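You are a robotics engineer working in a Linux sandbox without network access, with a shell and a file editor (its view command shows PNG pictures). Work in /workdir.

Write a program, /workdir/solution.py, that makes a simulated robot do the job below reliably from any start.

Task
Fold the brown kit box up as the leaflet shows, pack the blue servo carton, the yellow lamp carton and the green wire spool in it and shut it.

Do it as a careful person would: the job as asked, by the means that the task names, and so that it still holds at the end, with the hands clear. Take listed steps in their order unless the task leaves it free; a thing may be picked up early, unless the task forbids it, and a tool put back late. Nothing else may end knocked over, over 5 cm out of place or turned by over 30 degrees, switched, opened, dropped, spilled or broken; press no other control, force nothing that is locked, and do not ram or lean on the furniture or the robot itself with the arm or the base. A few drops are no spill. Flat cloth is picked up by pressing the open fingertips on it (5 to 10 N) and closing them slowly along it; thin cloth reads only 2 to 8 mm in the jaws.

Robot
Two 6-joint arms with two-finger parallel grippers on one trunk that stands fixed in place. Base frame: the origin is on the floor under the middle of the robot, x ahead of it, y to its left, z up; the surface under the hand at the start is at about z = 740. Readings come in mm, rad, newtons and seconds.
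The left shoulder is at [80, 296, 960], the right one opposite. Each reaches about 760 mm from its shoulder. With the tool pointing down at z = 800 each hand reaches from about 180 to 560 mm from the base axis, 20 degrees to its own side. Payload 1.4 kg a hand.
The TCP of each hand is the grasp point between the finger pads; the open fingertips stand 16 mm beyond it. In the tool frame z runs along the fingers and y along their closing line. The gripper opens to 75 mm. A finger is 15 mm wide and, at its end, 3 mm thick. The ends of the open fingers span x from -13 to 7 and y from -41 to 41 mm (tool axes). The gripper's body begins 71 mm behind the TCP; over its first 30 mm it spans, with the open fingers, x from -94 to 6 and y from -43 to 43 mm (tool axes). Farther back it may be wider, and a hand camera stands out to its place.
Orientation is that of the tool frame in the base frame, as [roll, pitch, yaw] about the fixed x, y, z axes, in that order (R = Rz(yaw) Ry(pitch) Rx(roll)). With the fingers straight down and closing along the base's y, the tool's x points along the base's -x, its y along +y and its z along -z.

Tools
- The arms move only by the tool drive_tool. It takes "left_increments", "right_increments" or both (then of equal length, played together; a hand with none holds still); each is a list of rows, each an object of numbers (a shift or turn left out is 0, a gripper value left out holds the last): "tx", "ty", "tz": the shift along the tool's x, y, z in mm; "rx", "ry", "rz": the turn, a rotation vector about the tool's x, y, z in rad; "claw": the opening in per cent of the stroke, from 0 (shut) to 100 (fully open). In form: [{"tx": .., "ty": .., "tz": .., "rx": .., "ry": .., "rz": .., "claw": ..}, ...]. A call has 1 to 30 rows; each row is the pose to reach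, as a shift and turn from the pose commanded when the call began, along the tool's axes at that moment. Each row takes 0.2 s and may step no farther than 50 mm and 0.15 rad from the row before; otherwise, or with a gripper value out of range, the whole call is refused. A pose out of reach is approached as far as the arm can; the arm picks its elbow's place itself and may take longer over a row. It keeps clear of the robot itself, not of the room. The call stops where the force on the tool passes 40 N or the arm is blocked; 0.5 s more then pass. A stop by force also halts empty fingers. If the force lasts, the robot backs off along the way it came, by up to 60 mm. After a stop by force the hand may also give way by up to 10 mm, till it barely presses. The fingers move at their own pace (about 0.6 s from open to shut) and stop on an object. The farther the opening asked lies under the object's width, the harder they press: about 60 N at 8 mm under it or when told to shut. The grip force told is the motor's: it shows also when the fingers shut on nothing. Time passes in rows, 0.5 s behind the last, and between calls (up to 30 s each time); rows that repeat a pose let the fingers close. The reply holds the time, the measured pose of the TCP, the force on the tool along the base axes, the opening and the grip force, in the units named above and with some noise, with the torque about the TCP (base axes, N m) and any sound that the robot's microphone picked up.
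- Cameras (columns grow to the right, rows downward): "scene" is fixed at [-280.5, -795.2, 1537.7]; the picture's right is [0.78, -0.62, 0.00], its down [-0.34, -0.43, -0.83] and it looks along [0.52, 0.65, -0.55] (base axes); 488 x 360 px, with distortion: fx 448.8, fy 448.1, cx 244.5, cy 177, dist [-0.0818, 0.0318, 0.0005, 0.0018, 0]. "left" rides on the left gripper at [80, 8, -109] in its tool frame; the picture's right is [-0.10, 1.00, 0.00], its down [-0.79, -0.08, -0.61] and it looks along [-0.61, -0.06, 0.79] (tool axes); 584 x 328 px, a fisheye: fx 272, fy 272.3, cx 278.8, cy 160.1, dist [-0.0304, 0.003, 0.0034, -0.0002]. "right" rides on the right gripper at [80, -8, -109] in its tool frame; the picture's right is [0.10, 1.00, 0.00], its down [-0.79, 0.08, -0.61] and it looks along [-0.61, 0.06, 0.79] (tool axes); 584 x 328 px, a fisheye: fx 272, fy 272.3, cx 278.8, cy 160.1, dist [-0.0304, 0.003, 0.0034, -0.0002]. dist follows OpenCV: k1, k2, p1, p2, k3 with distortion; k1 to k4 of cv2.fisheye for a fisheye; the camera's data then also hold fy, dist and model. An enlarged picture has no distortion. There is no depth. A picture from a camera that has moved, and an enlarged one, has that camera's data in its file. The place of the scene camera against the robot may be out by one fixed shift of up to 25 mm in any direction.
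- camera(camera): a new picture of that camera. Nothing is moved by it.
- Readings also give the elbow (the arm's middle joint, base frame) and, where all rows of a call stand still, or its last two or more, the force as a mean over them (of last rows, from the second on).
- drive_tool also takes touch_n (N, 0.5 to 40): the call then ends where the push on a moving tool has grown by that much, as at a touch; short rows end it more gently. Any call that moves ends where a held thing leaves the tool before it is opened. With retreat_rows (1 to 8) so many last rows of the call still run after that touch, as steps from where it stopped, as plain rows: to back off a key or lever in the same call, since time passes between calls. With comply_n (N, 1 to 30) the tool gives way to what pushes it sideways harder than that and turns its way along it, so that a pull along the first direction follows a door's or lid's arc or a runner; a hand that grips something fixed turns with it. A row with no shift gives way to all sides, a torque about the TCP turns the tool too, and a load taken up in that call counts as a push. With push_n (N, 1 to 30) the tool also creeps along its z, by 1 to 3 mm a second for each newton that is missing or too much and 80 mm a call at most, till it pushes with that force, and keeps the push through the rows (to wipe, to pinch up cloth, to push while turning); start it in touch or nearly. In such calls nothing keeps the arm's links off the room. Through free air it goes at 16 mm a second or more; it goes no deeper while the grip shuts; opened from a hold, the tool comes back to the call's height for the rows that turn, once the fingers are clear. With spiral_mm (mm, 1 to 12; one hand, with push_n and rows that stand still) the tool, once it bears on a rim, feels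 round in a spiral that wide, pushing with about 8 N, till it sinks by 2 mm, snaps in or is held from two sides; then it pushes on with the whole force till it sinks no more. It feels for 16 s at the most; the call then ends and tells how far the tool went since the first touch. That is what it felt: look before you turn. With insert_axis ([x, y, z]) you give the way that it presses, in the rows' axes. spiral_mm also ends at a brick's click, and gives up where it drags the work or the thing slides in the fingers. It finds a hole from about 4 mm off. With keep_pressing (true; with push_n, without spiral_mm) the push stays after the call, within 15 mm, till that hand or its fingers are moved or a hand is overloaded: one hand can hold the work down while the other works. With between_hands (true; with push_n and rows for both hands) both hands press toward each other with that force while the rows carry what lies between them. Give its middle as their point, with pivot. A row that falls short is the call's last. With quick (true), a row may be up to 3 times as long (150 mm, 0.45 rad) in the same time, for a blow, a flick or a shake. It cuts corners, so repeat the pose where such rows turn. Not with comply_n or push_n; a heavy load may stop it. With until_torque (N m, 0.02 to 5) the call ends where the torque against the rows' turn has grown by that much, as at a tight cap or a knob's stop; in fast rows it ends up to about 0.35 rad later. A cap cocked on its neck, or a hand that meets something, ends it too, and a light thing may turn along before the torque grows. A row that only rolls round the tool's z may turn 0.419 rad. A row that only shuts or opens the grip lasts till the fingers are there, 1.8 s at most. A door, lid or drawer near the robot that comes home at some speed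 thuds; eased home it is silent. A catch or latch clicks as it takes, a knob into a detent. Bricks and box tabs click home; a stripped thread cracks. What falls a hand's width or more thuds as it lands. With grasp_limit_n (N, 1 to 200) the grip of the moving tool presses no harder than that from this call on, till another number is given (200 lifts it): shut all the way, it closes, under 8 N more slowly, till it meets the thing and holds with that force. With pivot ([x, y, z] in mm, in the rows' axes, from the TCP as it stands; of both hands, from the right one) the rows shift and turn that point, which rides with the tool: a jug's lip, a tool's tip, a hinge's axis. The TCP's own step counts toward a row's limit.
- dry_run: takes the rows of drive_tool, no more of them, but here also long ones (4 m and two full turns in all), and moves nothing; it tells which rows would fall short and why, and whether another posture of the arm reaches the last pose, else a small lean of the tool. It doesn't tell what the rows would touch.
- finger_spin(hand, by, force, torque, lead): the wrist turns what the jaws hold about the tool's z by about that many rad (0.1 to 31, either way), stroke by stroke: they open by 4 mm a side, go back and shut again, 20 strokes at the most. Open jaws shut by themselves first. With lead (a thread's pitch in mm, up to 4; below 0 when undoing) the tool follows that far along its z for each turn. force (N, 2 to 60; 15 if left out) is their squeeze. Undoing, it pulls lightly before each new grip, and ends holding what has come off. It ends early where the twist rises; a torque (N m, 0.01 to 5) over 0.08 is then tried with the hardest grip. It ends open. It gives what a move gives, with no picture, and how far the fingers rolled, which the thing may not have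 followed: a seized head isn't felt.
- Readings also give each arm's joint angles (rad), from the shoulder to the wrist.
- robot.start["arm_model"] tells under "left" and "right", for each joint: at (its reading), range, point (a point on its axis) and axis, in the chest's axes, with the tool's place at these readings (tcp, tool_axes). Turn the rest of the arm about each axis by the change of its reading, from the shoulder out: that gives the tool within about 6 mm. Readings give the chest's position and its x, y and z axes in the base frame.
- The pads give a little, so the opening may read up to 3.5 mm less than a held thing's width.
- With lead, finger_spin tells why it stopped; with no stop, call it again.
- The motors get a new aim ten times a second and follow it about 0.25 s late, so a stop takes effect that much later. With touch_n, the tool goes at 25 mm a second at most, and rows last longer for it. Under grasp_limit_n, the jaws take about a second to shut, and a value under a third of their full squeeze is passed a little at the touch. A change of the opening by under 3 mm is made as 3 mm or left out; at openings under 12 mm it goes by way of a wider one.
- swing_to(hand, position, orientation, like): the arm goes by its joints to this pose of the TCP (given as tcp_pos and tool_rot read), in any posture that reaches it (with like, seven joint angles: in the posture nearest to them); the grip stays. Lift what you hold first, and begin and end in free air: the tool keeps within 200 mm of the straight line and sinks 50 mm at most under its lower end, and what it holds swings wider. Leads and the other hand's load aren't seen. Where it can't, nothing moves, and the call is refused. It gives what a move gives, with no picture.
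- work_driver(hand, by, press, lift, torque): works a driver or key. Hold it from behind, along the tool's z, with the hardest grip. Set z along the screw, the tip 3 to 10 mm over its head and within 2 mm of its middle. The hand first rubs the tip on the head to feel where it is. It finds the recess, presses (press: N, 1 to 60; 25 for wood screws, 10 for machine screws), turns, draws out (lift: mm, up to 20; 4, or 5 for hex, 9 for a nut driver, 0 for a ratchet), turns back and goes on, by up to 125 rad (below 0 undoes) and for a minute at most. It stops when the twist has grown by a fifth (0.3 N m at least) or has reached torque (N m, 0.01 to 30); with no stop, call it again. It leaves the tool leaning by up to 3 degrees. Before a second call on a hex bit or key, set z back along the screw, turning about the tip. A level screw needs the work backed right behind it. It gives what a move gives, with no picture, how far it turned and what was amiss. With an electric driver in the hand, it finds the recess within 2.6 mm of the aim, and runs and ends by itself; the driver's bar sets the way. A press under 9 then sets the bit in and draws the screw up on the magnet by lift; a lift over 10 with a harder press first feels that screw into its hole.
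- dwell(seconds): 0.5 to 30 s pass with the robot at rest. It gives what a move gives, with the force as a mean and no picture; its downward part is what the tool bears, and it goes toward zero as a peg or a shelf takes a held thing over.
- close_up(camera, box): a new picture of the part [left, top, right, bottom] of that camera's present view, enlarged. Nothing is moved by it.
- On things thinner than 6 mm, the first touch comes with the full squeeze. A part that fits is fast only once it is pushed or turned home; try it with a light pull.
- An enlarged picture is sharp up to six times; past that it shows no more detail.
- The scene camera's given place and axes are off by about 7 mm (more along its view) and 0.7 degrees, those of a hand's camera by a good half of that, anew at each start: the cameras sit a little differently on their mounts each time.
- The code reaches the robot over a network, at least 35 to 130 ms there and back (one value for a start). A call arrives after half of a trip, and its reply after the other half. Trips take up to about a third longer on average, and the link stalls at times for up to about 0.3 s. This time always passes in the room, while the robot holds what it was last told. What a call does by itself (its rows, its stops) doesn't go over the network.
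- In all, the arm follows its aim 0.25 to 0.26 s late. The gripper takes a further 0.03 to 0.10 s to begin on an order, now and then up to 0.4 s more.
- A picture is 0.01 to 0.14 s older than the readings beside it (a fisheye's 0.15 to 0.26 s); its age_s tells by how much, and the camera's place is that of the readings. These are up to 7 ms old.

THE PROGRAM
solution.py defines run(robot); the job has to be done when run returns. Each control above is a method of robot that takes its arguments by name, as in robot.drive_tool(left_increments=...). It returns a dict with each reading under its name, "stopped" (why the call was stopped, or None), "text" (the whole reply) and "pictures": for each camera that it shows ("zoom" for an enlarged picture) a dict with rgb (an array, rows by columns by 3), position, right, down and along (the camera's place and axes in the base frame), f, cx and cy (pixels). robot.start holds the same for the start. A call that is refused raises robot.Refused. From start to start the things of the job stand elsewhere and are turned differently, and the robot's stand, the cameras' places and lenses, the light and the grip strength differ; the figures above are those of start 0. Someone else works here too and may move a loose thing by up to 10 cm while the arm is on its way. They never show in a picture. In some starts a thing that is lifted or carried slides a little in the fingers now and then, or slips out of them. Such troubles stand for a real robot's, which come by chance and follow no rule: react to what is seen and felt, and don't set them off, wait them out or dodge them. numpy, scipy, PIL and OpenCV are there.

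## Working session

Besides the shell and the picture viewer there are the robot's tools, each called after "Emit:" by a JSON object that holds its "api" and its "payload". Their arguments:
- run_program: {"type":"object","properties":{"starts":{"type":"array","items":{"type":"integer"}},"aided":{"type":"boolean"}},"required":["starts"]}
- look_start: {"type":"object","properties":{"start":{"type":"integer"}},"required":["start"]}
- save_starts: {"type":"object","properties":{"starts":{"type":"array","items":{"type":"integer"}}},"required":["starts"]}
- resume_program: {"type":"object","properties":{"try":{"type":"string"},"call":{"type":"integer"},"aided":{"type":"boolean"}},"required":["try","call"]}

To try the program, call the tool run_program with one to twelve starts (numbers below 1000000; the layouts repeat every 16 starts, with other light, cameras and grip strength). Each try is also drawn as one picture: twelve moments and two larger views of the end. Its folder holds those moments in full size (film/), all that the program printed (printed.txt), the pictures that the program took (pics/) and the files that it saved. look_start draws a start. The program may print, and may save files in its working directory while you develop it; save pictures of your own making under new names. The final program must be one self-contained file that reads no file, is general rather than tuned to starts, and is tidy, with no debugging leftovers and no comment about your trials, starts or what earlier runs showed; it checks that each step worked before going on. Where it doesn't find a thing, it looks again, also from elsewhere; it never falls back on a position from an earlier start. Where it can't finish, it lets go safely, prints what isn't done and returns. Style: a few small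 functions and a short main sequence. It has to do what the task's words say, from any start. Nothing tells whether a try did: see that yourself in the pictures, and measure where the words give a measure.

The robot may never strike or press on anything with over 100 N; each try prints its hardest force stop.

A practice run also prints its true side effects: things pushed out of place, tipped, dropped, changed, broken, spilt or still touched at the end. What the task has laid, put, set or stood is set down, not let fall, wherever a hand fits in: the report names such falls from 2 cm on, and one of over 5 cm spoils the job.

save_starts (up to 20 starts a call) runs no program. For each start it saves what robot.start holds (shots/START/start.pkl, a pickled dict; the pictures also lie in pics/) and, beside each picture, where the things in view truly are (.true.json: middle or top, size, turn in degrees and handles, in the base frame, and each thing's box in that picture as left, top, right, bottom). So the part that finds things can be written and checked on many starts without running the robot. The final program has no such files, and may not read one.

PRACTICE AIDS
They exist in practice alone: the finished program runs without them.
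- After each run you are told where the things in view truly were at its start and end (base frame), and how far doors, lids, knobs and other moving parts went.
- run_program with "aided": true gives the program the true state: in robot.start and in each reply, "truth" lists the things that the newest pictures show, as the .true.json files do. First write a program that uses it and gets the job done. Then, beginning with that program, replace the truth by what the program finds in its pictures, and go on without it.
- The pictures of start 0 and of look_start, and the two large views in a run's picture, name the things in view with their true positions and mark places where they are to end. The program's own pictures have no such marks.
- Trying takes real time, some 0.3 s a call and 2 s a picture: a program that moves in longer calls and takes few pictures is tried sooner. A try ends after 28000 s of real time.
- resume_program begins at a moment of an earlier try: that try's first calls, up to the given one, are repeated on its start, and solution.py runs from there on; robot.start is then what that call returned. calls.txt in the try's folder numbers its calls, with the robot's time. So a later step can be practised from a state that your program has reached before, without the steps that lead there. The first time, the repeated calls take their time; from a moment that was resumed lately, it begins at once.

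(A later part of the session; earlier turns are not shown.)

```bash
cd /workdir/dev; cat p4_hand.py p6_fold.py
```

```text
# ---------------------------------------------------------------- the hands

FURNITURE = {"table": Block(np.eye(4), (-2000, -2000, 0), (2000, 2000, TABLE_Z)),
             "shelf": Block(np.eye(4), (-200, -445, 805), (192, 445, 885)),
             "trunk": Block(np.eye(4), (-200, -110, 0), (80, 110, 2000)),
             "left post": Block(np.eye(4), (10, 250, 885), (115, 350, 1000)),
             "right post": Block(np.eye(4), (10, -350, 885), (115, -250, 1000))}


class Trouble(Exception):
    """A move did not work, or cannot be done as things stand."""


class Stage(NamedTuple):
    """A moment in a hand's work: the box's state, the tool's pose or a choice of poses, its opening and its push."""
    box: Box
    pose: np.ndarray
    width: float = 0
    force: np.ndarray = np.zeros(3)


class Work(NamedTuple):
    """A choice of paths for a hand: their stages for a given box, what the fingers may touch, and each path's cost."""
    stages_for: Callable
    touched: list
    cost: np.ndarray

    def path(self, box, n):
        return [stage._replace(pose=stage.pose[n]) for stage in self.stages_for(box)]


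def linger(rows, count):
    return rows + rows[-1:] * count


class Hand:
    """One arm. Poses are true poses in the base frame; the readings' errors are calibrated out."""

    STIFFNESS = np.array([80.0, 80.0, 80.0, 10.0, 10.0, 10.0])
    FLEX = np.array([0, 0.0005, 0.002, 0.008, 0.008, 0])
    FRICTION = np.array([0.003, 0.006, 0.004, 0.003, 0.003, 0.004])
    MOST_YIELD = 0.29

    def __init__(self, rig, side):
        start = rig.robot.start
        self.rig, self.side, self.nominal, self.chain = rig, side, Chain(start, side), Chain(start, side)
        self.lead, self.load = np.zeros((2, 6))
        self.command = self.reading()
        self.goal, self.width, self.unsure = self.pose(), self.opening(), True
        self.mount = inv(self.reading()) @ camera_pose(start["pictures"][side])
        self.lens = start["pictures"][side]
        self.grey = table_grey(self.lens["rgb"])

    @property
    def other(self):
        return self.rig.hands[self.side == "left"]

    def pointing(self, position, tilt, roll):
        """The pose in which the fingers point down and, by the tilt, away from the arm's base."""
        away = np.asarray(position)[..., :2] - self.chain.base
        heading = np.degrees(np.arctan2(away[..., 1], away[..., 0]))
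        return frame(position, rot(Z, heading) @ rot(Y, 180 - tilt) @ rot(Z, roll))

    def reading(self):
        rotation = Rotation.from_euler("xyz", self.rig.reply[self.side + "_tool_rot"])
        return frame(self.rig.reply[self.side + "_tcp_pos"], rotation.as_matrix())

    def opening(self):
        return self.rig.reply[self.side + "_gripper_width"]

    def balls(self, pose=None):
        return self.chain.balls(self.goal if pose is None else pose, self.width)

    def torque(self):
        """What the joints press with, from how far they trail their command."""
        lag = self.nominal.solve(self.command)[0] - self.nominal.solve(self.reading())[0]
        return self.STIFFNESS * (lag - np.clip(lag, -0.008, 0.008))

    def pose(self, reading=None):
        """The true pose now, or for an earlier reading in free air."""
        reading, torque = (self.reading(), self.torque()) if reading is None else (reading, 0)
        q = self.nominal.solve(reading)[0]
        return self.chain.pose(q + self.FLEX * (self.chain.gravity(q) - torque)) @ inv(self.nominal.pose(q)) @ reading

    def command_for(self, pose):
        q = self.chain.solve(pose)[0]
        aim = q - self.FLEX * (self.chain.gravity(q) - self.load) + self.lead + self.load / self.STIFFNESS
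        return self.nominal.pose(aim) @ inv(self.chain.pose(q)) @ pose

    def plan(self, pose, width=None, force=(0, 0, 0), point=(0, 0, TIP_Z), step=20.0):
        """Commands and openings that lead to a pose in which the tool's point presses with a force.

        Each joint is led by what its friction holds it back, and by what it yields under the force."""
        width = self.width if width is None else width
        q, end = self.chain.solve(self.goal)[0], self.chain.solve(pose)[0]
        J = self.chain.jacobian(end)
        load = J.T @ np.r_[force, np.cross(pose[:3, :3] @ point, force)] / 1000
        load /= max(1, norm(J[3:] @ (load / self.STIFFNESS)) / self.MOST_YIELD)
        d, give = log6(inv(self.goal) @ pose), J @ ((load - self.load) / self.STIFFNESS)
        count = int(max((norm(d[:3]) + norm(give[:3])) / step, (norm(d[3:]) + norm(give[3:])) / min(0.125, step * 0.008),
                        abs(width - self.width) / 40)) + 1
        start, rows = (self.goal, self.load, self.width), []
        for k in np.arange(1, count + 1) / count:
            self.goal = start[0] @ exp6(d * k)
            self.load, self.width = start[1] + k * (load - start[1]), start[2] + k * (width - start[2])
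            last, q = q, self.chain.solve(self.goal)[0]
            self.lead = np.clip(self.lead + 2 * (q - last), -self.FRICTION, self.FRICTION)
            rows.append((self.command_for(self.goal), self.width))
        return rows

    def take_bearings(self):
        """After a stop, the commanded pose is about the measured one."""
        self.command, self.load, self.unsure = self.reading(), np.zeros(6), True
        self.goal = self.pose()

    def increments(self, rows):
        steps = [[*log6(inv(self.command) @ command), np.clip(width / 0.75, 0, 100)] for command, width in rows]
        self.command = rows[-1][0]
        return {self.side + "_increments": [dict(zip(("tx", "ty", "tz", "rx", "ry", "rz", "claw"), map(float, s))) for s in steps]}

    def drive(self, rows, grip=200, others=()):
        """Play the rows, along with those of the other hand; False where the robot stopped them."""
        count = max(len(rows), len(others))
        jobs = [(hand, own + own[-1:] * (count - len(own))) for hand, own in ((self, rows), (self.other, others)) if own]
        for k in range(0, count, 30):
            call = {key: value for hand, own in jobs for key, value in hand.increments(own[k:k + 30]).items()}
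            self.rig.ask("drive_tool", **call, grasp_limit_n=grip)
            cut = [hand for hand in self.rig.hands if self.rig.reply["stopped"] or f"{hand.side} hand out of reach" in self.rig.reply["text"]]
            for hand in cut:
                hand.take_bearings()
            if cut:
                return False
        return True

    def shortfall(self, point):
        """The force that would take the tool's point the rest of the way to its goal."""
        J = self.chain.jacobian(self.chain.solve(self.goal)[0])
        J = J[:3] + np.cross(J[3:].T, self.goal[:3, :3] @ point).T
        return np.linalg.solve(J / self.STIFFNESS @ J.T / 1000, apply(self.goal, point) - apply(self.pose(), point))

    def move(self, *poses, grip=200, **how):
        return self.drive([row for pose in poses for row in self.plan(pose, **how)], grip)

    def swing(self, pose):
        """Go through free air by the joints; this also makes the commanded pose known."""
        self.goal, self.unsure, (self.lead, self.load) = pose, False, np.zeros((2, 6))
        self.command = self.command_for(pose)
        self.rig.ask("swing_to", hand=self.side, position=self.command[:3, 3].tolist(),
                     orientation=Rotation.from_matrix(self.command[:3, :3]).as_euler("xyz").tolist())

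    def clearance(self, poses, width, box, touched=()):
        """Least distance to the box and the other things; the fingers may touch the named ones."""
        balls, blocks = self.chain.balls(poses, width)[..., :-Chain.UPPER_BALLS, :], {**box.blocks(), **self.rig.things}
        near = distances(blocks.values(), balls[..., :3])
        near[..., :Chain.FINGER_BALLS, [name in touched for name in blocks]] = np.inf
        return (near.min(-1) - balls[..., 3]).min(-1)

    def shortlist(self, stages, touched, cost, least=-np.inf, margin=6):
        """The paths through the stages that this arm can follow, best first, and their ease: 1 is easy, 0 is at a limit.

        Their ease less their cost is above the least."""
        q, room = self.chain.solve(np.stack([stage.pose for stage in stages], 1))
        ease = np.minimum(np.minimum(room / 0.3, (2.55 - q[..., 2]) / 0.4).min(-1), 1)
        ease[abs(np.diff(q, axis=1)).max((1, 2)) > 2] = 0
        order = np.argsort(cost - ease + self.rig.random.uniform(0, 0.1, len(ease)))
        floor = np.maximum(0, least + cost)
        order, found = order[(ease > floor)[order]], np.zeros(0, int)
        while len(order) and len(found) < 150:
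            some, order = order[:200], order[200:]
            for box, poses, width, force in stages:
                if not len(some):
                    break
                ease[some] = np.minimum(ease[some], self.clearance(poses[some], width, box, touched) / margin)
                backed = self.rig.inland(apply(poses[some], (width / 2 * Y, -width / 2 * Y))).max(-1) > 45
                some = some[(ease > floor)[some] & (backed | (force[2] > -8))]
            found = np.r_[found, some]
        found = found[np.argsort((cost - ease)[found])]
        return found, ease[found]

    def route(self, pose, width):
        """Poses along a way by the joints that keeps clear of everything; two bends in it are tried here and there."""
        start, end = self.chain.solve(self.goal)[0], self.chain.solve(pose)[0]
        avoid, random = self.other.balls(), self.rig.random
        bends, best = np.linspace(start, end, 5)[[1, 3]], (np.inf, None)
        for trial in range(300):
            tried = bends + (trial > 0) * random.normal(0, random.choice((0.05, 0.15, 0.35)), (2, 6)) * random.permutation((trial % 2, 1))[:, None]
            stops = [start, *np.clip(tried, self.chain.low + 0.08, self.chain.high - 0.08), end]
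            T = np.concatenate([[self.goal], *map(self.chain.sweep, stops, stops[1:])])
            free = np.minimum(self.clearance(T, width, self.rig.box), gap(self.chain.balls(T, width), avoid) - 20)
            steps = np.arange(len(T))
            lack = np.minimum(25, np.minimum(free[0] + 2 * steps, free[-1] + 2 * steps[::-1]) - 4) - free
            if lack.clip(0).sum() + len(T) / 2 < best[0]:
                bends, best = tried, (lack.clip(0).sum() + len(T) / 2, lack.max(), [*T[1:-1], pose])
            if best[1] <= 0:
                break
        return best[2] if best[1] < 15 else None

    def travel(self, pose, width=None, first=False):
        """Go to a pose by a free way. An idle other hand makes room for that, unless this one has to go first."""
        for step in (37, 37, 20, 10):
            width = self.width if width is None else width
            way = self.route(pose, width)
            if way is None and not first and not self.other.load.any():
                self.other.park(True)
            elif way and self.move(*way, width=width, step=step):
                if norm(self.pose()[:3, 3] - pose[:3, 3]) > 9: print('  ASTRAY', self.side, log6(inv(self.pose()) @ pose) * [1, 1, 1, 57, 57, 57], self.unsure)
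                return self.swing(pose) if self.unsure or norm(self.pose()[:3, 3] - pose[:3, 3]) > 15 else None
        raise Trouble(f"no free way for the {self.side} hand")

    def park(self, first=False):
        homes = self.pointing(np.array([(250, 400, 1000), (250, 320, 1010), (270, 240, 1020)]) * (1, -self.chain.sign, 1), 0, 0)
        home = homes[self.clearance(homes, 75, self.rig.box).clip(max=35).argmax()]
        if norm(log6(inv(self.goal) @ home)) > 1:
            self.travel(home, first=first)

    def let_go(self):
        """If the hand is low enough to be at something, open it a little and draw it back along its fingers."""
        self.take_bearings()
        self.width = self.opening()
        if self.goal[2, 3] < TABLE_Z + 170:
            self.drive(linger(self.plan(self.goal, min(self.width + 20, 75)), 2))
            self.move(frame(25 * Z) @ self.goal @ frame(-65 * Z))

    def sight(self, pose):
        return Sight(self.lens, pose @ self.mount, np.vstack([self.balls(pose), self.other.balls()]))

    def view(self):
        self.rig.ask("dwell", seconds=0.5)
        picture, pose = self.rig.robot.camera(camera=self.side)["pictures"][self.side], self.pose()
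        return View(picture, pose @ self.mount, np.vstack([self.balls(pose), self.other.balls()]), self.grey)


class Rig:
    """The robot, its last readings, and what is known of the box, the table and the things on it."""

    def __init__(self, robot):
        self.robot, self.reply, self.random = robot, robot.start, np.random.default_rng(0)
        self.box, self.doubt, self.locked = Box(np.eye(4)), dict.fromkeys(CREASES, 0.0), {}
        self.things, self.edge, self.clicks, self.packed = dict(FURNITURE), np.eye(4), 0, {}
        self.hands = [Hand(self, "left"), Hand(self, "right")]

    def ask(self, control, **arguments):
        self.reply = getattr(self.robot, control)(**arguments)
        self.clicks += self.reply["text"].count("click")

    def inland(self, points):
        """How far beyond the table's near edge the points lie."""
        return apply(inv(self.edge), points)[..., 0]


# ---------------------------------------------------------------- sharing out the work and placing the box for it

DOWN = rot(Y, 180)
TIP = np.array([-1.0, 0.0, TIP_Z])
HOLD = -17.0 * Z
SIDES, RAISED = ("right side", "left side"), 21
EARS = ("left back ear", "right front ear", "right back ear", "left front ear")
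STATIONS = {"right side": (410, -60, 155), "left side": (380, -60, 150), "left back ear": (400, -60, 148), "right front ear": (400, -60, 148),
            "right back ear": (400, -40, 210), "left front ear": (400, -40, 210), "inner wall": (400, -40, 180), "back wall": (400, -10, 180),
            "right lid wing": (425, 30, 52), "left lid wing": (425, -30, 128), "lid flap": (420, -30, 108), "lid": (410, -20, 175)}


class Plan(NamedTuple):
    """Which hand does a piece of work, by which of its paths, and by which path the other hand holds the box."""
    merit: float = -np.inf
    hand: Hand = None
    path: int = 0
    hold: int = 0


def leanings(tilts):
    """Turns of the tool in which the fingers lean from straight down in all directions."""
    tilt, heading, roll = grid(tilts, np.arange(0, 360, 30), np.arange(0, 360, 30))
    keep = (tilt > 0) | (heading == 0)
    return (rot(rot(Z, heading) @ X, tilt) @ rot(Z, roll) @ DOWN)[keep]


def holding(rig, low=(-60, -55), high=(60, 55)):
    """The work of a hand that holds the base down somewhere in this part of it."""
    spots = np.c_[rig.random.uniform(low, high, (2000, 2)), np.full(2000, CARD)]
    holds = frame(spots, rig.random.choice(leanings((0, 10, 20, 29)), len(spots))) @ frame(-TIP)

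    def stages_for(box):
        return [Stage(box, box.pose @ frame(70 * Z) @ holds), Stage(box, box.pose @ frame(2 * Z) @ holds, 0, HOLD)]

    return Work(stages_for, ["base", "table"], 2 + 2 * holds[:, 2, 2] + rig.random.uniform(0, 0.2, len(spots)))
< truncated lines 289-508 >
...p, back in ((40, 28), (0, 28), (0, 0))]
        return [*(Stage(box, up @ first @ back @ around, 44) for up, back in ways),
                *(Stage(state.folded({name: angle.mean()}), state.frame(name, angle) @ grips, CARD) for state, angle in held),
                *(Stage(left, up @ last @ back @ grips, 36) for up, back in ways[::-1])]

    cost = abs(lean) / 150 + tips[:, 0] / 200 + (tips[:, 0] - 29).clip(0) / 10
    return Work(stages_for, [name, "table"], cost[keep] + (hold - rest) / 100)


def carry(rig, name, work, plan, rest):
    """Do a work of carrying, after which the side should rest at this angle."""
    hand, (above, near, around, *held, opened, clear, away) = take_over(rig, work, plan)
    hand.move(above.pose, near.pose, around.pose)
    hand.drive(linger(hand.plan(around.pose, 20), 1) + hand.plan(held[0].pose, 0, step=12) + hand.plan(held[0].pose, 0)[-1:] * 3)
    trace(hand, f'pinched {name} {apply(inv(truth(rig).frame(name)) @ held[0].pose, TIP)} {(inv(rig.box.pose) @ held[0].pose)[:3, 2].round(2).tolist()}')
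    done = hand.move(*(stage.pose for stage in held), force=-3 * Z)
    trace(hand, 'carried')
    if not done:
        rig.doubt[name] = UNSEEN
        raise Trouble("the box cannot be carried by its side")
    hand.drive(linger(hand.plan(opened.pose, opened.width), 2) + hand.plan(clear.pose) + hand.plan(away.pose))
    rig.box = away.box.folded(rig.locked)
    review(hand, {} if rig.locked else {name: rest})


def slide(rig, place):
    """Take the box by a raised side and slide it to a place, in as many goes as that needs; False if no hand can."""
    for _ in range(6):
        way = place - place_of(rig.box)
        for share in np.array([1, 0.5, 0.3]) / np.ceil(abs(way[2]) / 70 + 0.01):
            works = [(name, carrying(rig, name, shift=share * way)) for name in SIDES if rig.box.angles[name] > 45]
            plan, name, work = max(((share_out(rig, work.stages_for(rig.box), work), name, work) for name, work in works), key=lambda option: option[0].merit)
            if plan.merit > 0:
                break
        if not plan.hand:
            return False
        print('SLIDE', (share * way).round(), name, plan.hand.side, round(plan.merit, 2))
        carry(rig, name, work, plan, rig.box.angles[name])
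        if share > 0.9 or norm((place - place_of(rig.box)) * (1, 1, 2)) < 14:
            break
    return True


def turn_up(rig, name):
    """Pinch a side that has been pried up and turn it past upright."""
    print('TURN', name)
    work = carrying(rig, name, 115)
    carry(rig, name, work, arrange(rig, work, None, name), 53)


def ease_of_turning(rig, name):
    """The merit of turning a side up where the box stands, once it has been pried."""
    pried = copy(rig)
    pried.box = rig.box if rig.box.angles[name] > RAISED else rig.box.folded({name: 30})
    work = carrying(pried, name, 115)
    return share_out(rig, work.stages_for(pried.box), work).merit


# ---------------------------------------------------------------- moves of two hands

FRONT = ("front wall", "wall top", "inner wall")
LOCKED = dict.fromkeys((*FRONT, *SIDES, "right front ear", "left front ear"), 89.5)
SPRUNG = [{**dict.fromkeys(LOCKED, 86), **dict(zip(FRONT, angles))} for angles in ((52, 45, 62), (52, 48, 35), (52, 48, 8), (15, 42, 15))]


def from_above(stages):
    """The stages, led by two in which the hand comes down to the first."""
    box, poses, width, _ = stages[0]
    return [Stage(box, frame(height * Z) @ poses, width) for height in (55, 10)] + stages


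def bend(hand, stages, most, hold=HOLD, share=0.7, slack=np.inf):
    """Follow the stages against the card's spring, adding force up to the most where the hand falls short; False if it gets stuck.

    The other hand presses down and holds against the push."""
    helper, extra = hand.other, np.zeros(3)
    anchor = apply(helper.pose(), TIP)
    for _, pose, width, force in stages:
        for _ in range(2):
            rows = hand.plan(frame((apply(helper.pose(), TIP) - anchor) * (1, 1, 0)) @ pose, width, force + extra, TIP, step=15)
            against = helper.plan(helper.goal, force=hold - (force + extra) * (share, share, 0), point=TIP)
            if not hand.drive(rows, others=against) and "held thing" not in (hand.rig.reply["stopped"] or ""):
                return False
            lag = apply(hand.goal, TIP) - apply(hand.pose(), TIP)
            trace(hand, f'{force @ rig_axes(hand)} {extra @ rig_axes(hand)} lag{lag @ rig_axes(hand)} {(apply(helper.pose(), TIP) - anchor) @ rig_axes(hand)}')
            extra = extra + 0.5 * hand.shortfall(TIP)
            extra *= min(1, most / (norm(extra) + 1e-9))
            if norm(lag) < 6 or norm(extra) > 0.99 * most:
                break
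        if hand.opening() > width + 4.5:
            hand.drive(linger(hand.plan(hand.goal, width, force + extra, TIP), 3))
        if norm(lag) > slack or hand.opening() > width + 4.5:
            return False
    return True


def touching(box, name, spots, turns):
    """Poses with these turns in which the shut fingers, their tip led toward spots (x, y, 0) of a panel, first touch its outer face.

    Also gives by how much their shaft, 10 mm or more above the tip, meets the panel before the tip does."""
    panel, (low, high) = box.frame(name), BOUNDS[name]
    fingers = (finger_points(0) - TIP) @ np.swapaxes(turns, -1, -2)
    local = spots[:, None] + fingers @ panel[:3, :3]
    depth = np.where(((local[..., :2] > low[:2] - 4) & (local[..., :2] < high[:2] + 4)).all(-1), local[..., 2], -50)
    back = depth.max(-1).clip(0)
    poses = frame(apply(panel, spots - np.multiply.outer(back + CARD / 2, Z)), turns) @ frame(-TIP)
    return poses, np.where(fingers[..., 2] > 10, depth, -50).max(-1) - np.where(fingers[..., 2] < 5, depth, -50).max(-1)


def push(rig, name, peak, touch, spring, cost):
    """Push a panel round to a peak angle with the shut fingers, hold it there and let it come back.

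    The touch gives the fingers' poses for a state of the box, the spring the card's force for an angle and a strain."""
    rest = rig.box.angles[name]

    def stages_for(box):
        angles = (rest - 20, *np.linspace(rest + 20, peak - 12, int((peak - rest) / 25)), peak)
        return from_above([Stage(box.folded({name: max(angle, rest)}), touch(box.folded({name: angle})), 0,
                                 box.frame(name, angle)[:3, 2] * spring(angle, max(angle - max(rest, set_of(angle)), 0))) for angle in angles])

    hand, stages, _ = take_places(rig, Work(stages_for, [name, PANELS[name][0]], cost - cost.min()), holding(rig), name)
    back = [pose for box, pose, *_ in stages[1:] if box.angles[name] > 50][::-1] if bend(hand, stages, 3) else [hand.goal]
    rig.ask("dwell", seconds=6 if peak > 120 else 0.5)
    trace(hand, 'held')
    leave(hand, *back, frame(60 * Z) @ back[-1])
    ears = {ear: -35 for ear in EARS if PANELS[ear][0] == name and rig.box.angles[ear] < 20}
    review(hand, {**{side: 88 for side in SIDES if side == PANELS[name][0]}, name: 90, **ears})


def push_side(rig, name, peak):
    print('PUSH', name, peak)
    turns, inward = leanings((0, 10, 20, 30)), Box(np.eye(4)).frame(name, 90)[:3, 2]
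    push(rig, name, peak, lambda box: touching(box, name, np.tile(36 * X, (len(turns), 1)), box.pose[:3, :3] @ turns)[0],
         lambda angle, strain: 0.1 * strain + 0.78 * max(angle - 136, 0), 2 * norm(turns[:, :, 2] - unit(inward - 2.5 * Z), axis=1))


def push_ear(rig, name):
    """The hand turns along with the ear, so that the fingers touch it with their tip alone."""
    print('PUSH', name)
    turns, (far, height, follow) = rig.random.choice(leanings((0, 10, 20, 30)), 9000), rig.random.uniform((40, -6, 0), (46, 8, 0.9), (9000, 3)).T
    spots = np.c_[far, height * np.sign(rig.box.frame(name)[2, 1]), 0 * far]

    def touch(box):
        return touching(box, name, spots, rot(-box.frame(name)[:3, 1], follow * (box.angles[name] - 80)) @ box.pose[:3, :3] @ turns)

    cost, side = (height + 6) / 100 + follow / 5, [rig.box.blocks()[PANELS[name][0]]]
    for angle in np.linspace(rig.box.angles[name], 160, 6):
        poses, overhang = touch(rig.box.folded({name: angle}))
        cost += (overhang + 1).clip(0) / 14 + (4 - distances(side, apply(poses, finger_points(0))).min((1, 2))).clip(0) / 5
    turns, spots, follow, cost = (each[np.argsort(cost)[:2000]] for each in (turns, spots, follow, cost))
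    push(rig, name, 162, lambda box: touch(box)[0], lambda angle, strain: 0.03 * strain, cost)


def twist(rig, name, peak):
    """Pinch a wing or the flap, turn it round its crease to a peak angle, and hold it there."""
    print('TWIST', name, peak)
    (low, high), random = BOUNDS[name], rig.random
    tips, lean = random.uniform((12, low[1], 0), (high[0], high[1], 0), (9000, 3)), random.uniform(-125, 125, 9000)
    grips = frame(tips, rot(Z, lean) @ rot(Y, -90) @ rot(Z, random.choice((90, 270), 9000))) @ frame(-TIP)
    outline = OUTLINES[name][:, :2].astype(np.float32)
    inside = np.array([[cv2.pointPolygonTest(outline, p[:2], True) for p in apply(grip, (TIP, TIP - 14 * Z, TIP - 42 * Z))] for grip in grips])
    grips = grips[(inside[:, 0] > 10) & (inside[:, 1] > 5) & (inside[:, 2] < 0) & (grips[:, :3, 2] @ rig.box.frame(name)[2, :3] < 0.3)]
    fingers = apply(inv(rig.box.frame("lid")) @ rig.box.frame(name, peak) @ grips, finger_points(CARD))
    cramped = (CARD / 2 + 3 - np.where(fingers[..., 0] < BOUNDS["lid"][1][0], fingers[..., 2], 50).min(1)).clip(0)
    last, planned = max(set_of(peak) + 7, rig.box.angles[name]), min(peak, 138)

    def stages_for(box):
        rest = box.angles[name]
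        steps = [(rest, 50, 45), (rest, 0, 45), *((a, 0, 0) for a in np.linspace(rest, planned, 5)), (last, 0, 25), (last, 55, 25)]
        return [Stage(box.folded({name: angle}), box.frame(name, angle) @ grips @ frame(-back * Z), width) for angle, back, width in steps]

    flap = ["lid flap"] * bool(rig.box.angles["lid flap"] < 40)
    work = Work(stages_for, [name, "back wall", "lid", *flap], cramped / 4)
    hand, (around, pinched, *_, opened, away), _ = take_places(rig, work, holding(rig, (-50, -55), (50, 10)), name)
    grip = inv(pinched.box.frame(name)) @ pinched.pose
    hand.drive(hand.plan(around.pose) + hand.plan(pinched.pose, 15) + hand.plan(pinched.pose, 0)[-1:] * 3)
    trace(hand, f'pinched {apply(grip, TIP)} {grip[:3, 2]} {apply(inv(truth(rig).frame(name)) @ hand.pose(), TIP)}')
    hand.move(*(rig.box.frame(name, angle) @ grip for angle in np.linspace(rig.box.angles[name], peak, 8)))
    rig.ask("dwell", seconds=6 if peak > 130 else 0.5)
    trace(hand, 'held')
    hand.move(*(rig.box.frame(name, angle) @ grip for angle in np.linspace(peak, last, 4)))
    hand.drive(linger(hand.plan(opened.pose, opened.width), 2))
    leave(hand, away.pose)
    review(hand, {**dict.fromkeys(flap, 5), "lid": rig.box.angles["lid"], name: last})


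# Creases of the front wall, the wall top and the inner wall; where the leading fingertip is, from the front wall's crease
# toward the lid and upward; the fingers' tilt and opening; the push toward the lid and upward.
RAISE = (((0, 26, 2), (-112, 7), 42, 0, (0, 0)), ((0, 26, 2), (-84, 8), 42, 0, (0, 0)),
         ((2, 50, 6), (-58, 9), 42, 0, (1, 0.5)), ((20, 42, 6), (-51, 27), 46, 0, (2, 1.2)),
         ((38, 42, 6), (-39, 43), 50, 0, (2.4, 1.4)), ((54, 44, 7), (-24, 55), 54, 46, (2.8, 0.8)),
         ((66, 48, 8), (-8, 63), 55, 46, (2.5, -0.5)), ((76, 52, 9), (7, 67), 54, 44, (2.5, -2)),
         ((83, 54, 9), (19, 69), 52, 42, (3.5, -3)), ((90, 54, 9), (25, 67), 50, 41, (5, -4)), ((90, 54, 9), (26, 65), 48, 40, (4, -6)))
WRAP = (((89, 64, 14), (29, 59), 42, 39, (2.5, -7)), ((89, 92, 17), (30, 46), 31, 38, (1.5, -8)),
        ((89, 98, 26), (33, 36), 17, 37, (0, -9)), ((89, 98, 36), (33, 29), 8, 36, (-1, -9)),
        ((89, 98, 48), (30, 23), 3, 32, (0, -9)), ((89, 95, 64), (23, 17), 0, 25, (0, -9)),
        ((90, 82, 83), (16, 14), 0, 17, (0, -6)), ((90, 80, 100), (3, 12), 0, 0, (0, -3)))


def squeeze(hand, pose):
    """Pinch the inner wall to the front wall, then ease the grip while pressing down, till the tabs click."""
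    for lower in range(4):
        hand.drive(linger(hand.plan(frame(-lower * Z) @ pose, 0), 8))
        trace(hand, f'squeezed')
        if hand.opening() < 11:
            break
        hand.drive(linger(hand.plan(frame(-(lower + 1) * Z) @ pose, hand.opening() + 12), 3))
    for grip, down in ((13, 18), (10, 20), (8, 18), (6, 12)):
        if not hand.rig.clicks:
            hand.drive(linger(hand.plan(pose, 0, -down * Z, TIP), 10), grip)
            trace(hand, f'eased {grip}')


def roll_front(rig):
    """Push the front wall up, roll its top over the ears and squeeze the inner wall down till its tabs click."""
    print('ROLL')
    along, lean, side = grid((-15, 0, 15), np.arange(-32, 33, 4), (1, -1))

    def stages_for(box):
        stages = []
        for angles, (y, z), tilt, width, force in RAISE + WRAP:
            turns = rot(X, tilt) @ rot(Y, lean) @ rot(Z, 90 + 90 * side) @ DOWN
            tips = np.c_[low_corner(turns), -side * (width / 2 + 3 * (sum(angles) < 170)), 0 * side + TIP_Z]
            poses = box.pose @ frame((0, y - 81.5, z) + np.multiply.outer(along, X), turns) @ frame(-tips)
            stages.append(Stage(box.folded(dict(zip(FRONT, angles))), poses, width, box.pose[:3, :3] @ (0, *force)))
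        return from_above(stages)

    work = Work(stages_for, ["table", *FRONT, "right front ear", "left front ear"], abs(lean) / 30 + abs(along) / 100)
    hand, stages, _ = take_places(rig, work, holding(rig), "inner wall")
    if bend(hand, stages[:len(RAISE) + 2], 6, slack=22) and bend(hand, stages[len(RAISE) + 2:-1], 9):
        squeeze(hand, stages[-1].pose)
    hand.drive(linger(hand.plan(hand.goal, max(hand.opening() + 8, 30)), 2))
    leave(hand, frame(90 * Z) @ hand.goal)
    rig.locked, rig.box = {}, rig.box.folded(SPRUNG[1])
    if tell_apart(hand, LOCKED, *SPRUNG) is LOCKED:
        rig.locked = LOCKED
    else:
        rig.clicks = 0
    review(hand, {name: rig.box.angles[name] for name in SIDES})


def seat_front(rig):
    """Press on the wall top, so that the tabs go all the way home."""
    print('SEAT')
    turns = leanings((0, 10))
    spots = np.c_[rig.random.uniform(-30, 30, len(turns)), np.tile((-77.5, 51), (len(turns), 1))]

    def stages_for(box):
        return from_above([Stage(box, box.pose @ frame(spots, turns) @ frame(-TIP), 0, -20 * Z)])

    work = Work(stages_for, FRONT, 3 * (1 + turns[:, 2, 2]) + abs(turns[:, 1, 1]))
    hand, (above, near, on) = take_over(rig, work, arrange(rig, work, None, "inner wall"))
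    hand.move(above.pose, near.pose)
    hand.drive(hand.plan(on.pose, step=8) + linger(hand.plan(frame(-2 * Z) @ on.pose, force=on.force, point=TIP), 5))
    trace(hand, 'seated')
    hand.move(on.pose, above.pose)
    review(hand, {name: rig.box.angles[name] for name in EARS if "back" in name})
```

```bash
cd /workdir/dev; sed -n 38,262p p6_fold.py
```

```text
    return Work(stages_for, ["base", "table"], 2 + 2 * holds[:, 2, 2] + rig.random.uniform(0, 0.2, len(spots)))


def pair_up(hand, stages, paths, ease, cost, hold, best):
    """The best plan so far, or a better one in which a hand takes one of these paths while the other holds the box."""
    holds = hold.stages_for(stages[0].box)
    holds[1] = holds[1]._replace(box=stages[-2].box)
    helps, steady = hand.other.shortlist(holds, hold.touched, hold.cost, margin=12)
    theirs = np.concatenate([hand.other.chain.balls(stage.pose[helps], stage.width) for stage in holds[1::3]], 1)
    for n, own in list(zip(paths, ease))[::1 + len(paths) // 40]:
        if not len(helps) or own - cost[n] < best.merit + 0.05:
            break
        balls = np.array([hand.chain.balls(stage.pose[n], stage.width) for stage in stages])
        joint = np.minimum(np.minimum(steady, own), (gap(balls[:, None], theirs).min(0) - 20) / 25)
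        merit = np.where(joint > 0, joint - (1 - steady) / 4 - hold.cost[helps] - cost[n], -np.inf)
        best = Plan(merit.max(), hand, n, helps[merit.argmax()]) if merit.max() > best.merit else best
    return best


def share_out(rig, stages, work, hold=None, least=-np.inf):
    """The best plan for a piece of work, with more than the least merit; it is 1 where all is easy. With none, it names no hand."""
    best = Plan(least)
    for hand in rig.hands:
        paths, ease = hand.shortlist(stages, work.touched, work.cost, best.merit)
        if len(paths):
            best = pair_up(hand, stages, paths, ease, work.cost, hold, best) if hold else Plan(ease[0] - work.cost[paths[0]], hand, paths[0])
    return best


def place_of(box):
    return np.r_[box.pose[:2, 3], (yaw_of(box.pose) + 90) % 360 - 90]


def room_at(rig, places):
    """How far the box would be from other things and from tipping off the table at these places (x, y, yaw), and how far it would hang over."""
    box, poses = rig.box.at(np.eye(4)), level(*np.moveaxis(places, -1, 0), TABLE_Z)
    frames = np.array([*box.frames.values()])[EDGE_PANEL[::4]]
    rim = (frames[:, :3, :3] @ EDGE_POINT[::4, :, None])[..., 0] + frames[:, :3, 3]
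    points = apply(poses, rim)
    free = distances([block for name, block in rig.things.items() if name not in ("table", *rig.packed)], points).min((-1, -2))
    return np.minimum(free, rig.inland(apply(poses, (-40 * Y, 60 * Y))).min(-1) - 25), (-rig.inland(points[..., rim[:, 2] < 8, :])).max(-1).clip(0)


def length_of(way):
    return norm(np.diff(way, axis=0) * (1, 1, 2), axis=1).sum() + 100 * len(way)


def way_to(rig, ways, place):
    """The shortest way on which the box can slide to a place without meeting anything, by branching off one of these; else None."""
    nearest = sorted(ways, key=lambda way: norm(np.subtract(way[-1], place) * (1, 1, 3)))[:4]
    trunks = sorted({way[:count + 1] for way in nearest for count in range(len(way))})
    room = room_at(rig, np.linspace([way[-1] for way in trunks], place, 22))[0]
    return min(((*way, tuple(place)) for way, free in zip(trunks, room.T) if free.min() > min(12, free[0] - 1)), key=length_of, default=None)


def open_ways(rig):
    """Ways on which the box can slide about the table, each as the places (x, y, yaw) that it passes."""
    start = place_of(rig.box)
    stops = np.vstack([rig.random.normal(start, (25, 50, 15), (60, 3)), rig.random.uniform((280, -400, -70), (490, 400, 250), (1500, 3))])
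    stops, ways = sorted(stops[room_at(rig, stops)[0] > 14][:170], key=lambda stop: length_of([start, stop])), [(tuple(start),)]
    for _ in range(3):
        reached = {way[-1] for way in ways}
        for stop in (stop for stop in stops if tuple(stop) not in reached):
            ways += filter(None, [way_to(rig, ways, stop)])
    return ways


def better_way(rig, work, hold, station, merit):
    """The way to a place near the station where a piece of work has more than this merit; None if there is none."""
    offsets = rig.random.normal(0, (45, 70, 20), (900, 3)) * np.linspace(0, 2, 900)[:, None]
    free, overhang = room_at(rig, station + offsets)
    cost = norm(offsets / (250, 350, 130), axis=1) + overhang / 800 + (50 - free).clip(0) / 120
    stages, ways, best = work.stages_for(rig.box), open_ways(rig), None
    for judged, n in enumerate([n for n in np.argsort(cost) if free[n] > 14][:200]):
        pose, way = level(*(station + offsets[n]), TABLE_Z), way_to(rig, ways, station + offsets[n])
        moved = [stage._replace(box=stage.box.at(pose), pose=pose @ inv(rig.box.pose) @ stage.pose) for stage in stages]
        plan = share_out(rig, moved, work, hold, merit + (len(way) - 2) / 8) if way else Plan()
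        if plan.hand:
            best, merit = way, plan.merit - (len(way) - 2) / 8 + 0.1
        if best and merit > 0.5 - judged / 80:
            break
    return best


def arrange(rig, work, hold, panel):
    """Plan a piece of work on a panel. Where the box stands badly for it, it is slid toward the panel's station first;
    failing that, items are put aside, and then the station's mirror image is tried."""
    x, y, yaw = STATIONS[" ".join({"left": "right", "right": "left"}.get(word, word) for word in panel.split())]
    stations = sorted(np.array([STATIONS[panel], (x, -y, 180 - yaw)]), key=lambda station: abs(station[2] - place_of(rig.box)[2]))
    slid, moved = 0 if max(rig.box.angles[name] for name in SIDES) > 45 else 3, []
    while stations:
        plan = share_out(rig, work.stages_for(rig.box), work, hold)
        poor = plan.merit < (-0.3 if not slid else -9)
        way = better_way(rig, work, hold, stations[0], max(plan.merit + 0.3, -1.5 - len(moved) / 3)) if poor and slid < 3 else None
        print('  plan', where(rig.box.pose), round(plan.merit, 2), plan.hand and plan.hand.side, 'way', way and np.round(way[1:]).tolist())
        if way:
            slid += 1
            all(slide(rig, place) for place in way[1:])
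        elif plan.hand:
            return plan
        elif not clear_round(rig, stations[0], moved):
            stations.pop(0)
    raise Trouble("the work is out of reach")


def take_place(rig, work, plan):
    """The hand goes to its first stage and looks; gives its path as the box then stands."""
    first = work.path(rig.box, plan.path)[0]
    plan.hand.travel(first.pose, first.width)
    confirm(plan.hand)
    return work.path(rig.box, plan.path)


def take_over(rig, work, plan):
    """One hand works alone; gives that hand and its path."""
    plan.hand.other.park()
    return plan.hand, take_place(rig, work, plan)


def take_places(rig, work, hold, panel):
    """One hand holds the box down and the other goes to its first stage; gives that hand, its path and the rest of the holder's."""
    plan = arrange(rig, work, hold, panel)
    hand, helper = plan.hand, plan.hand.other
    if gap(hand.balls(), helper.balls(np.array([stage.pose for stage in hold.path(rig.box, plan.hold)[:2]]))).min() < 40:
        hand.park()
    above, on, *rest = take_place(rig, hold, Plan(0, helper, plan.hold))
    helper.drive(helper.plan(above.pose) + helper.plan(frame(12 * Z) @ on.pose) + helper.plan(frame(-2 * Z) @ on.pose, step=8)
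                 + helper.plan(helper.goal, force=HOLD, point=TIP))
    if apply(helper.pose(), TIP)[2] > apply(on.pose, TIP)[2] + 5:
        raise Trouble("the holding hand came down on something")
    print('  hold', helper.side, apply(inv(rig.box.pose) @ helper.pose(), (6, 0, TIP_Z)), (inv(rig.box.pose) @ helper.pose())[:3, 2].round(2).tolist())
    first, *stages = take_place(rig, work, plan)
    hand.move(first.pose)
    print('  work', hand.side, (inv(rig.box.pose) @ stages[0].pose)[:3, [0, 2, 3]].T.round(2).tolist())
    return hand, stages, rest


def leave(hand, *poses):
    """Take the working hand away by these poses, then the holding one."""
    helper = hand.other
    hand.drive([row for pose in poses for row in hand.plan(pose)], others=helper.plan(helper.goal, force=HOLD, point=TIP))
    helper.move(helper.goal, frame(70 * Z) @ helper.goal)


# ---------------------------------------------------------------- moves of one hand

def set_of(peak):
    """The angle that a crease springs back to."""
    return 0.6 * np.maximum(peak - 13, 0)


def low_corner(turns):
    """The tool's x of the fingertips' lower corner."""
    return -1 - 7 * np.sign(turns[..., 2, 0].round(3))


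def pry(rig, name):
    """One finger holds the card down, the other takes a flap's edge, and the hand tilts."""
    print('PRY', name)
    tabs = name == "inner wall"
    edge = apply(inv(Box(rig.box.pose).frame(name)) @ rig.box.frame(name), (BOUNDS[name][1][0] - 3 * tabs, 0, -CARD / 2))
    back, press, flat = min(70.5 - edge[0], 32), -19 * Z, edge[2] < 1.5
    wide, narrow = 75, edge[0] + back
    along, lean, side, tilt = grid(np.linspace(-1, 1, 7) * (20 if tabs else 58), np.arange(-36, 37, 6), (1, -1), (42, 35, 28, 21))
    turns = rot(X, lean) @ rot(Z, 90 * side) @ DOWN

    def tips(width):
        return np.c_[low_corner(turns), side * (width / 2 + 1.5), 0 * side + TIP_Z]

    def poses(box, width, slope, height=0):
        inner = frame((-back, 0, CARD / 2 + height) + np.multiply.outer(along, Y), rot(-Y, slope) @ turns)
        return Box(box.pose).frame(name) @ inner @ frame(-tips(width))

    def stages_for(box):
        return [Stage(box, poses(box, wide, -2, max(edge[2], 0) + 45), wide), Stage(box, poses(box, wide, -2), wide, press),
                Stage(box.folded({name: 60}), poses(box, narrow, tilt), wide)]

    lying = ["table", name, *(panel for panel in PANELS if rig.box.frame(panel)[2, 2] > 0.7)]
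    work = Work(stages_for, lying, abs(lean) / 70 + abs(along) / 400 + (42 - tilt) / 50)
    plan = arrange(rig, work, None, name if name in SIDES else "inner wall")
    hand, (above, on, _) = take_over(rig, work, plan)
    box, n, grip = rig.box, plan.path, 12 if flat else 8
    tip = tips(narrow)[n]
    between = tip * (1, 0.5 if flat else 0.8, 1)
    print('  along', along[n], 'lean', lean[n], 'side', side[n], 'tilt', tilt[n])
    rows = hand.plan(above.pose) + hand.plan(frame(8 * Z) @ on.pose) + hand.plan(on.pose, step=8)
    rows += hand.plan(on.pose, force=press, point=between) + hand.plan(poses(box, narrow, -2)[n], narrow, press, between)
    if hand.drive(rows + hand.plan(hand.goal, 0, press, between)[-1:] * 2, grip):
        trace(hand, 'squeezed')
        hand.move(poses(box, narrow - 4, tilt)[n], force=press, point=tip, step=35, grip=grip)
        trace(hand, 'tilted')
    rows = hand.plan(hand.goal @ frame((tips(narrow - 4) - tips(wide))[n]), wide, press / 4, tip)
    hand.drive(rows + hand.plan(poses(box, wide, tilt / 2, 25)[n]) + hand.plan(poses(box, wide, -2, 75)[n], step=30))
    crease = "wall top" if tabs else name
    review(hand, {crease: box.angles[crease] + 9})


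def finger_points(opening):
    """Points on the fingers' outer edges, in the tool frame."""
    z = np.arange(TIP_Z, -45, -3)
    x, y = np.interp(z, *FINGER_SLOPE) + 1.8 * (z > 15), 0.95 + np.interp(z, *FINGER_THICKNESS)
    return np.vstack([np.c_[a + 0 * z, s * (b + opening / 2), z] for a, b in ((FINGER_EDGE_X, y), (x, y / 2 + 1.5)) for s in (1, -1)])


def carrying(rig, name, peak=0, shift=np.zeros(3)):
    """The work of pinching a side and turning it to a peak angle, or of sliding the box by it by a shift (x, y, yaw)."""
    (low, high), random, rest, count = BOUNDS[name], rig.random, rig.box.angles[name], 4000
    tips = random.uniform((8, low[1] + 10, 0), (high[0] - 10, high[1] - 10, 0), (count, 3))
    least, most = (87, 89) if rig.locked else (min(rest, 89), min(rest + 48, 91))
    lean, hold = random.uniform((-60, least), (60, most), (count, 2)).T
    grips = frame(tips, rot(Z, lean) @ rot(Y, -90) @ rot(Z, random.choice((90, 270), count))) @ frame(-TIP)
    short = np.radians(hold - rest)
    around = frame(np.c_[high[0] * (np.cos(short) - 1), 0 * short, np.minimum(10 - high[0] * np.sin(short), 0)]) @ grips
    keep = apply(rig.box.frame(name, hold) @ around, finger_points(44))[..., 2].min(1) > TABLE_Z + 0.5
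    hold, grips, around = hold[keep], grips[keep], around[keep]

    def stages_for(box):
        states = [box.at(level(*(place_of(box) + share * shift), TABLE_Z)) for share in np.linspace(0, 1, 4)]
        held = [(state, np.maximum(hold, peak * share)) for state, share in zip(states, (0, 0.7, 0.85, 1))] + [(states[-1], hold)]
        first, last, left = box.frame(name, hold), states[-1].frame(name, hold), states[-1].folded({name: hold.mean()})
        ways = [(frame(up * Z), frame(back * X)) for up, back in ((40, 28), (0, 28), (0, 0))]
        return [*(Stage(box, up @ first @ back @ around, 44) for up, back in ways),
                *(Stage(state.folded({name: angle.mean()}), state.frame(name, angle) @ grips, CARD) for state, angle in held),
                *(Stage(left, up @ last @ back @ grips, 36) for up, back in ways[::-1])]
```

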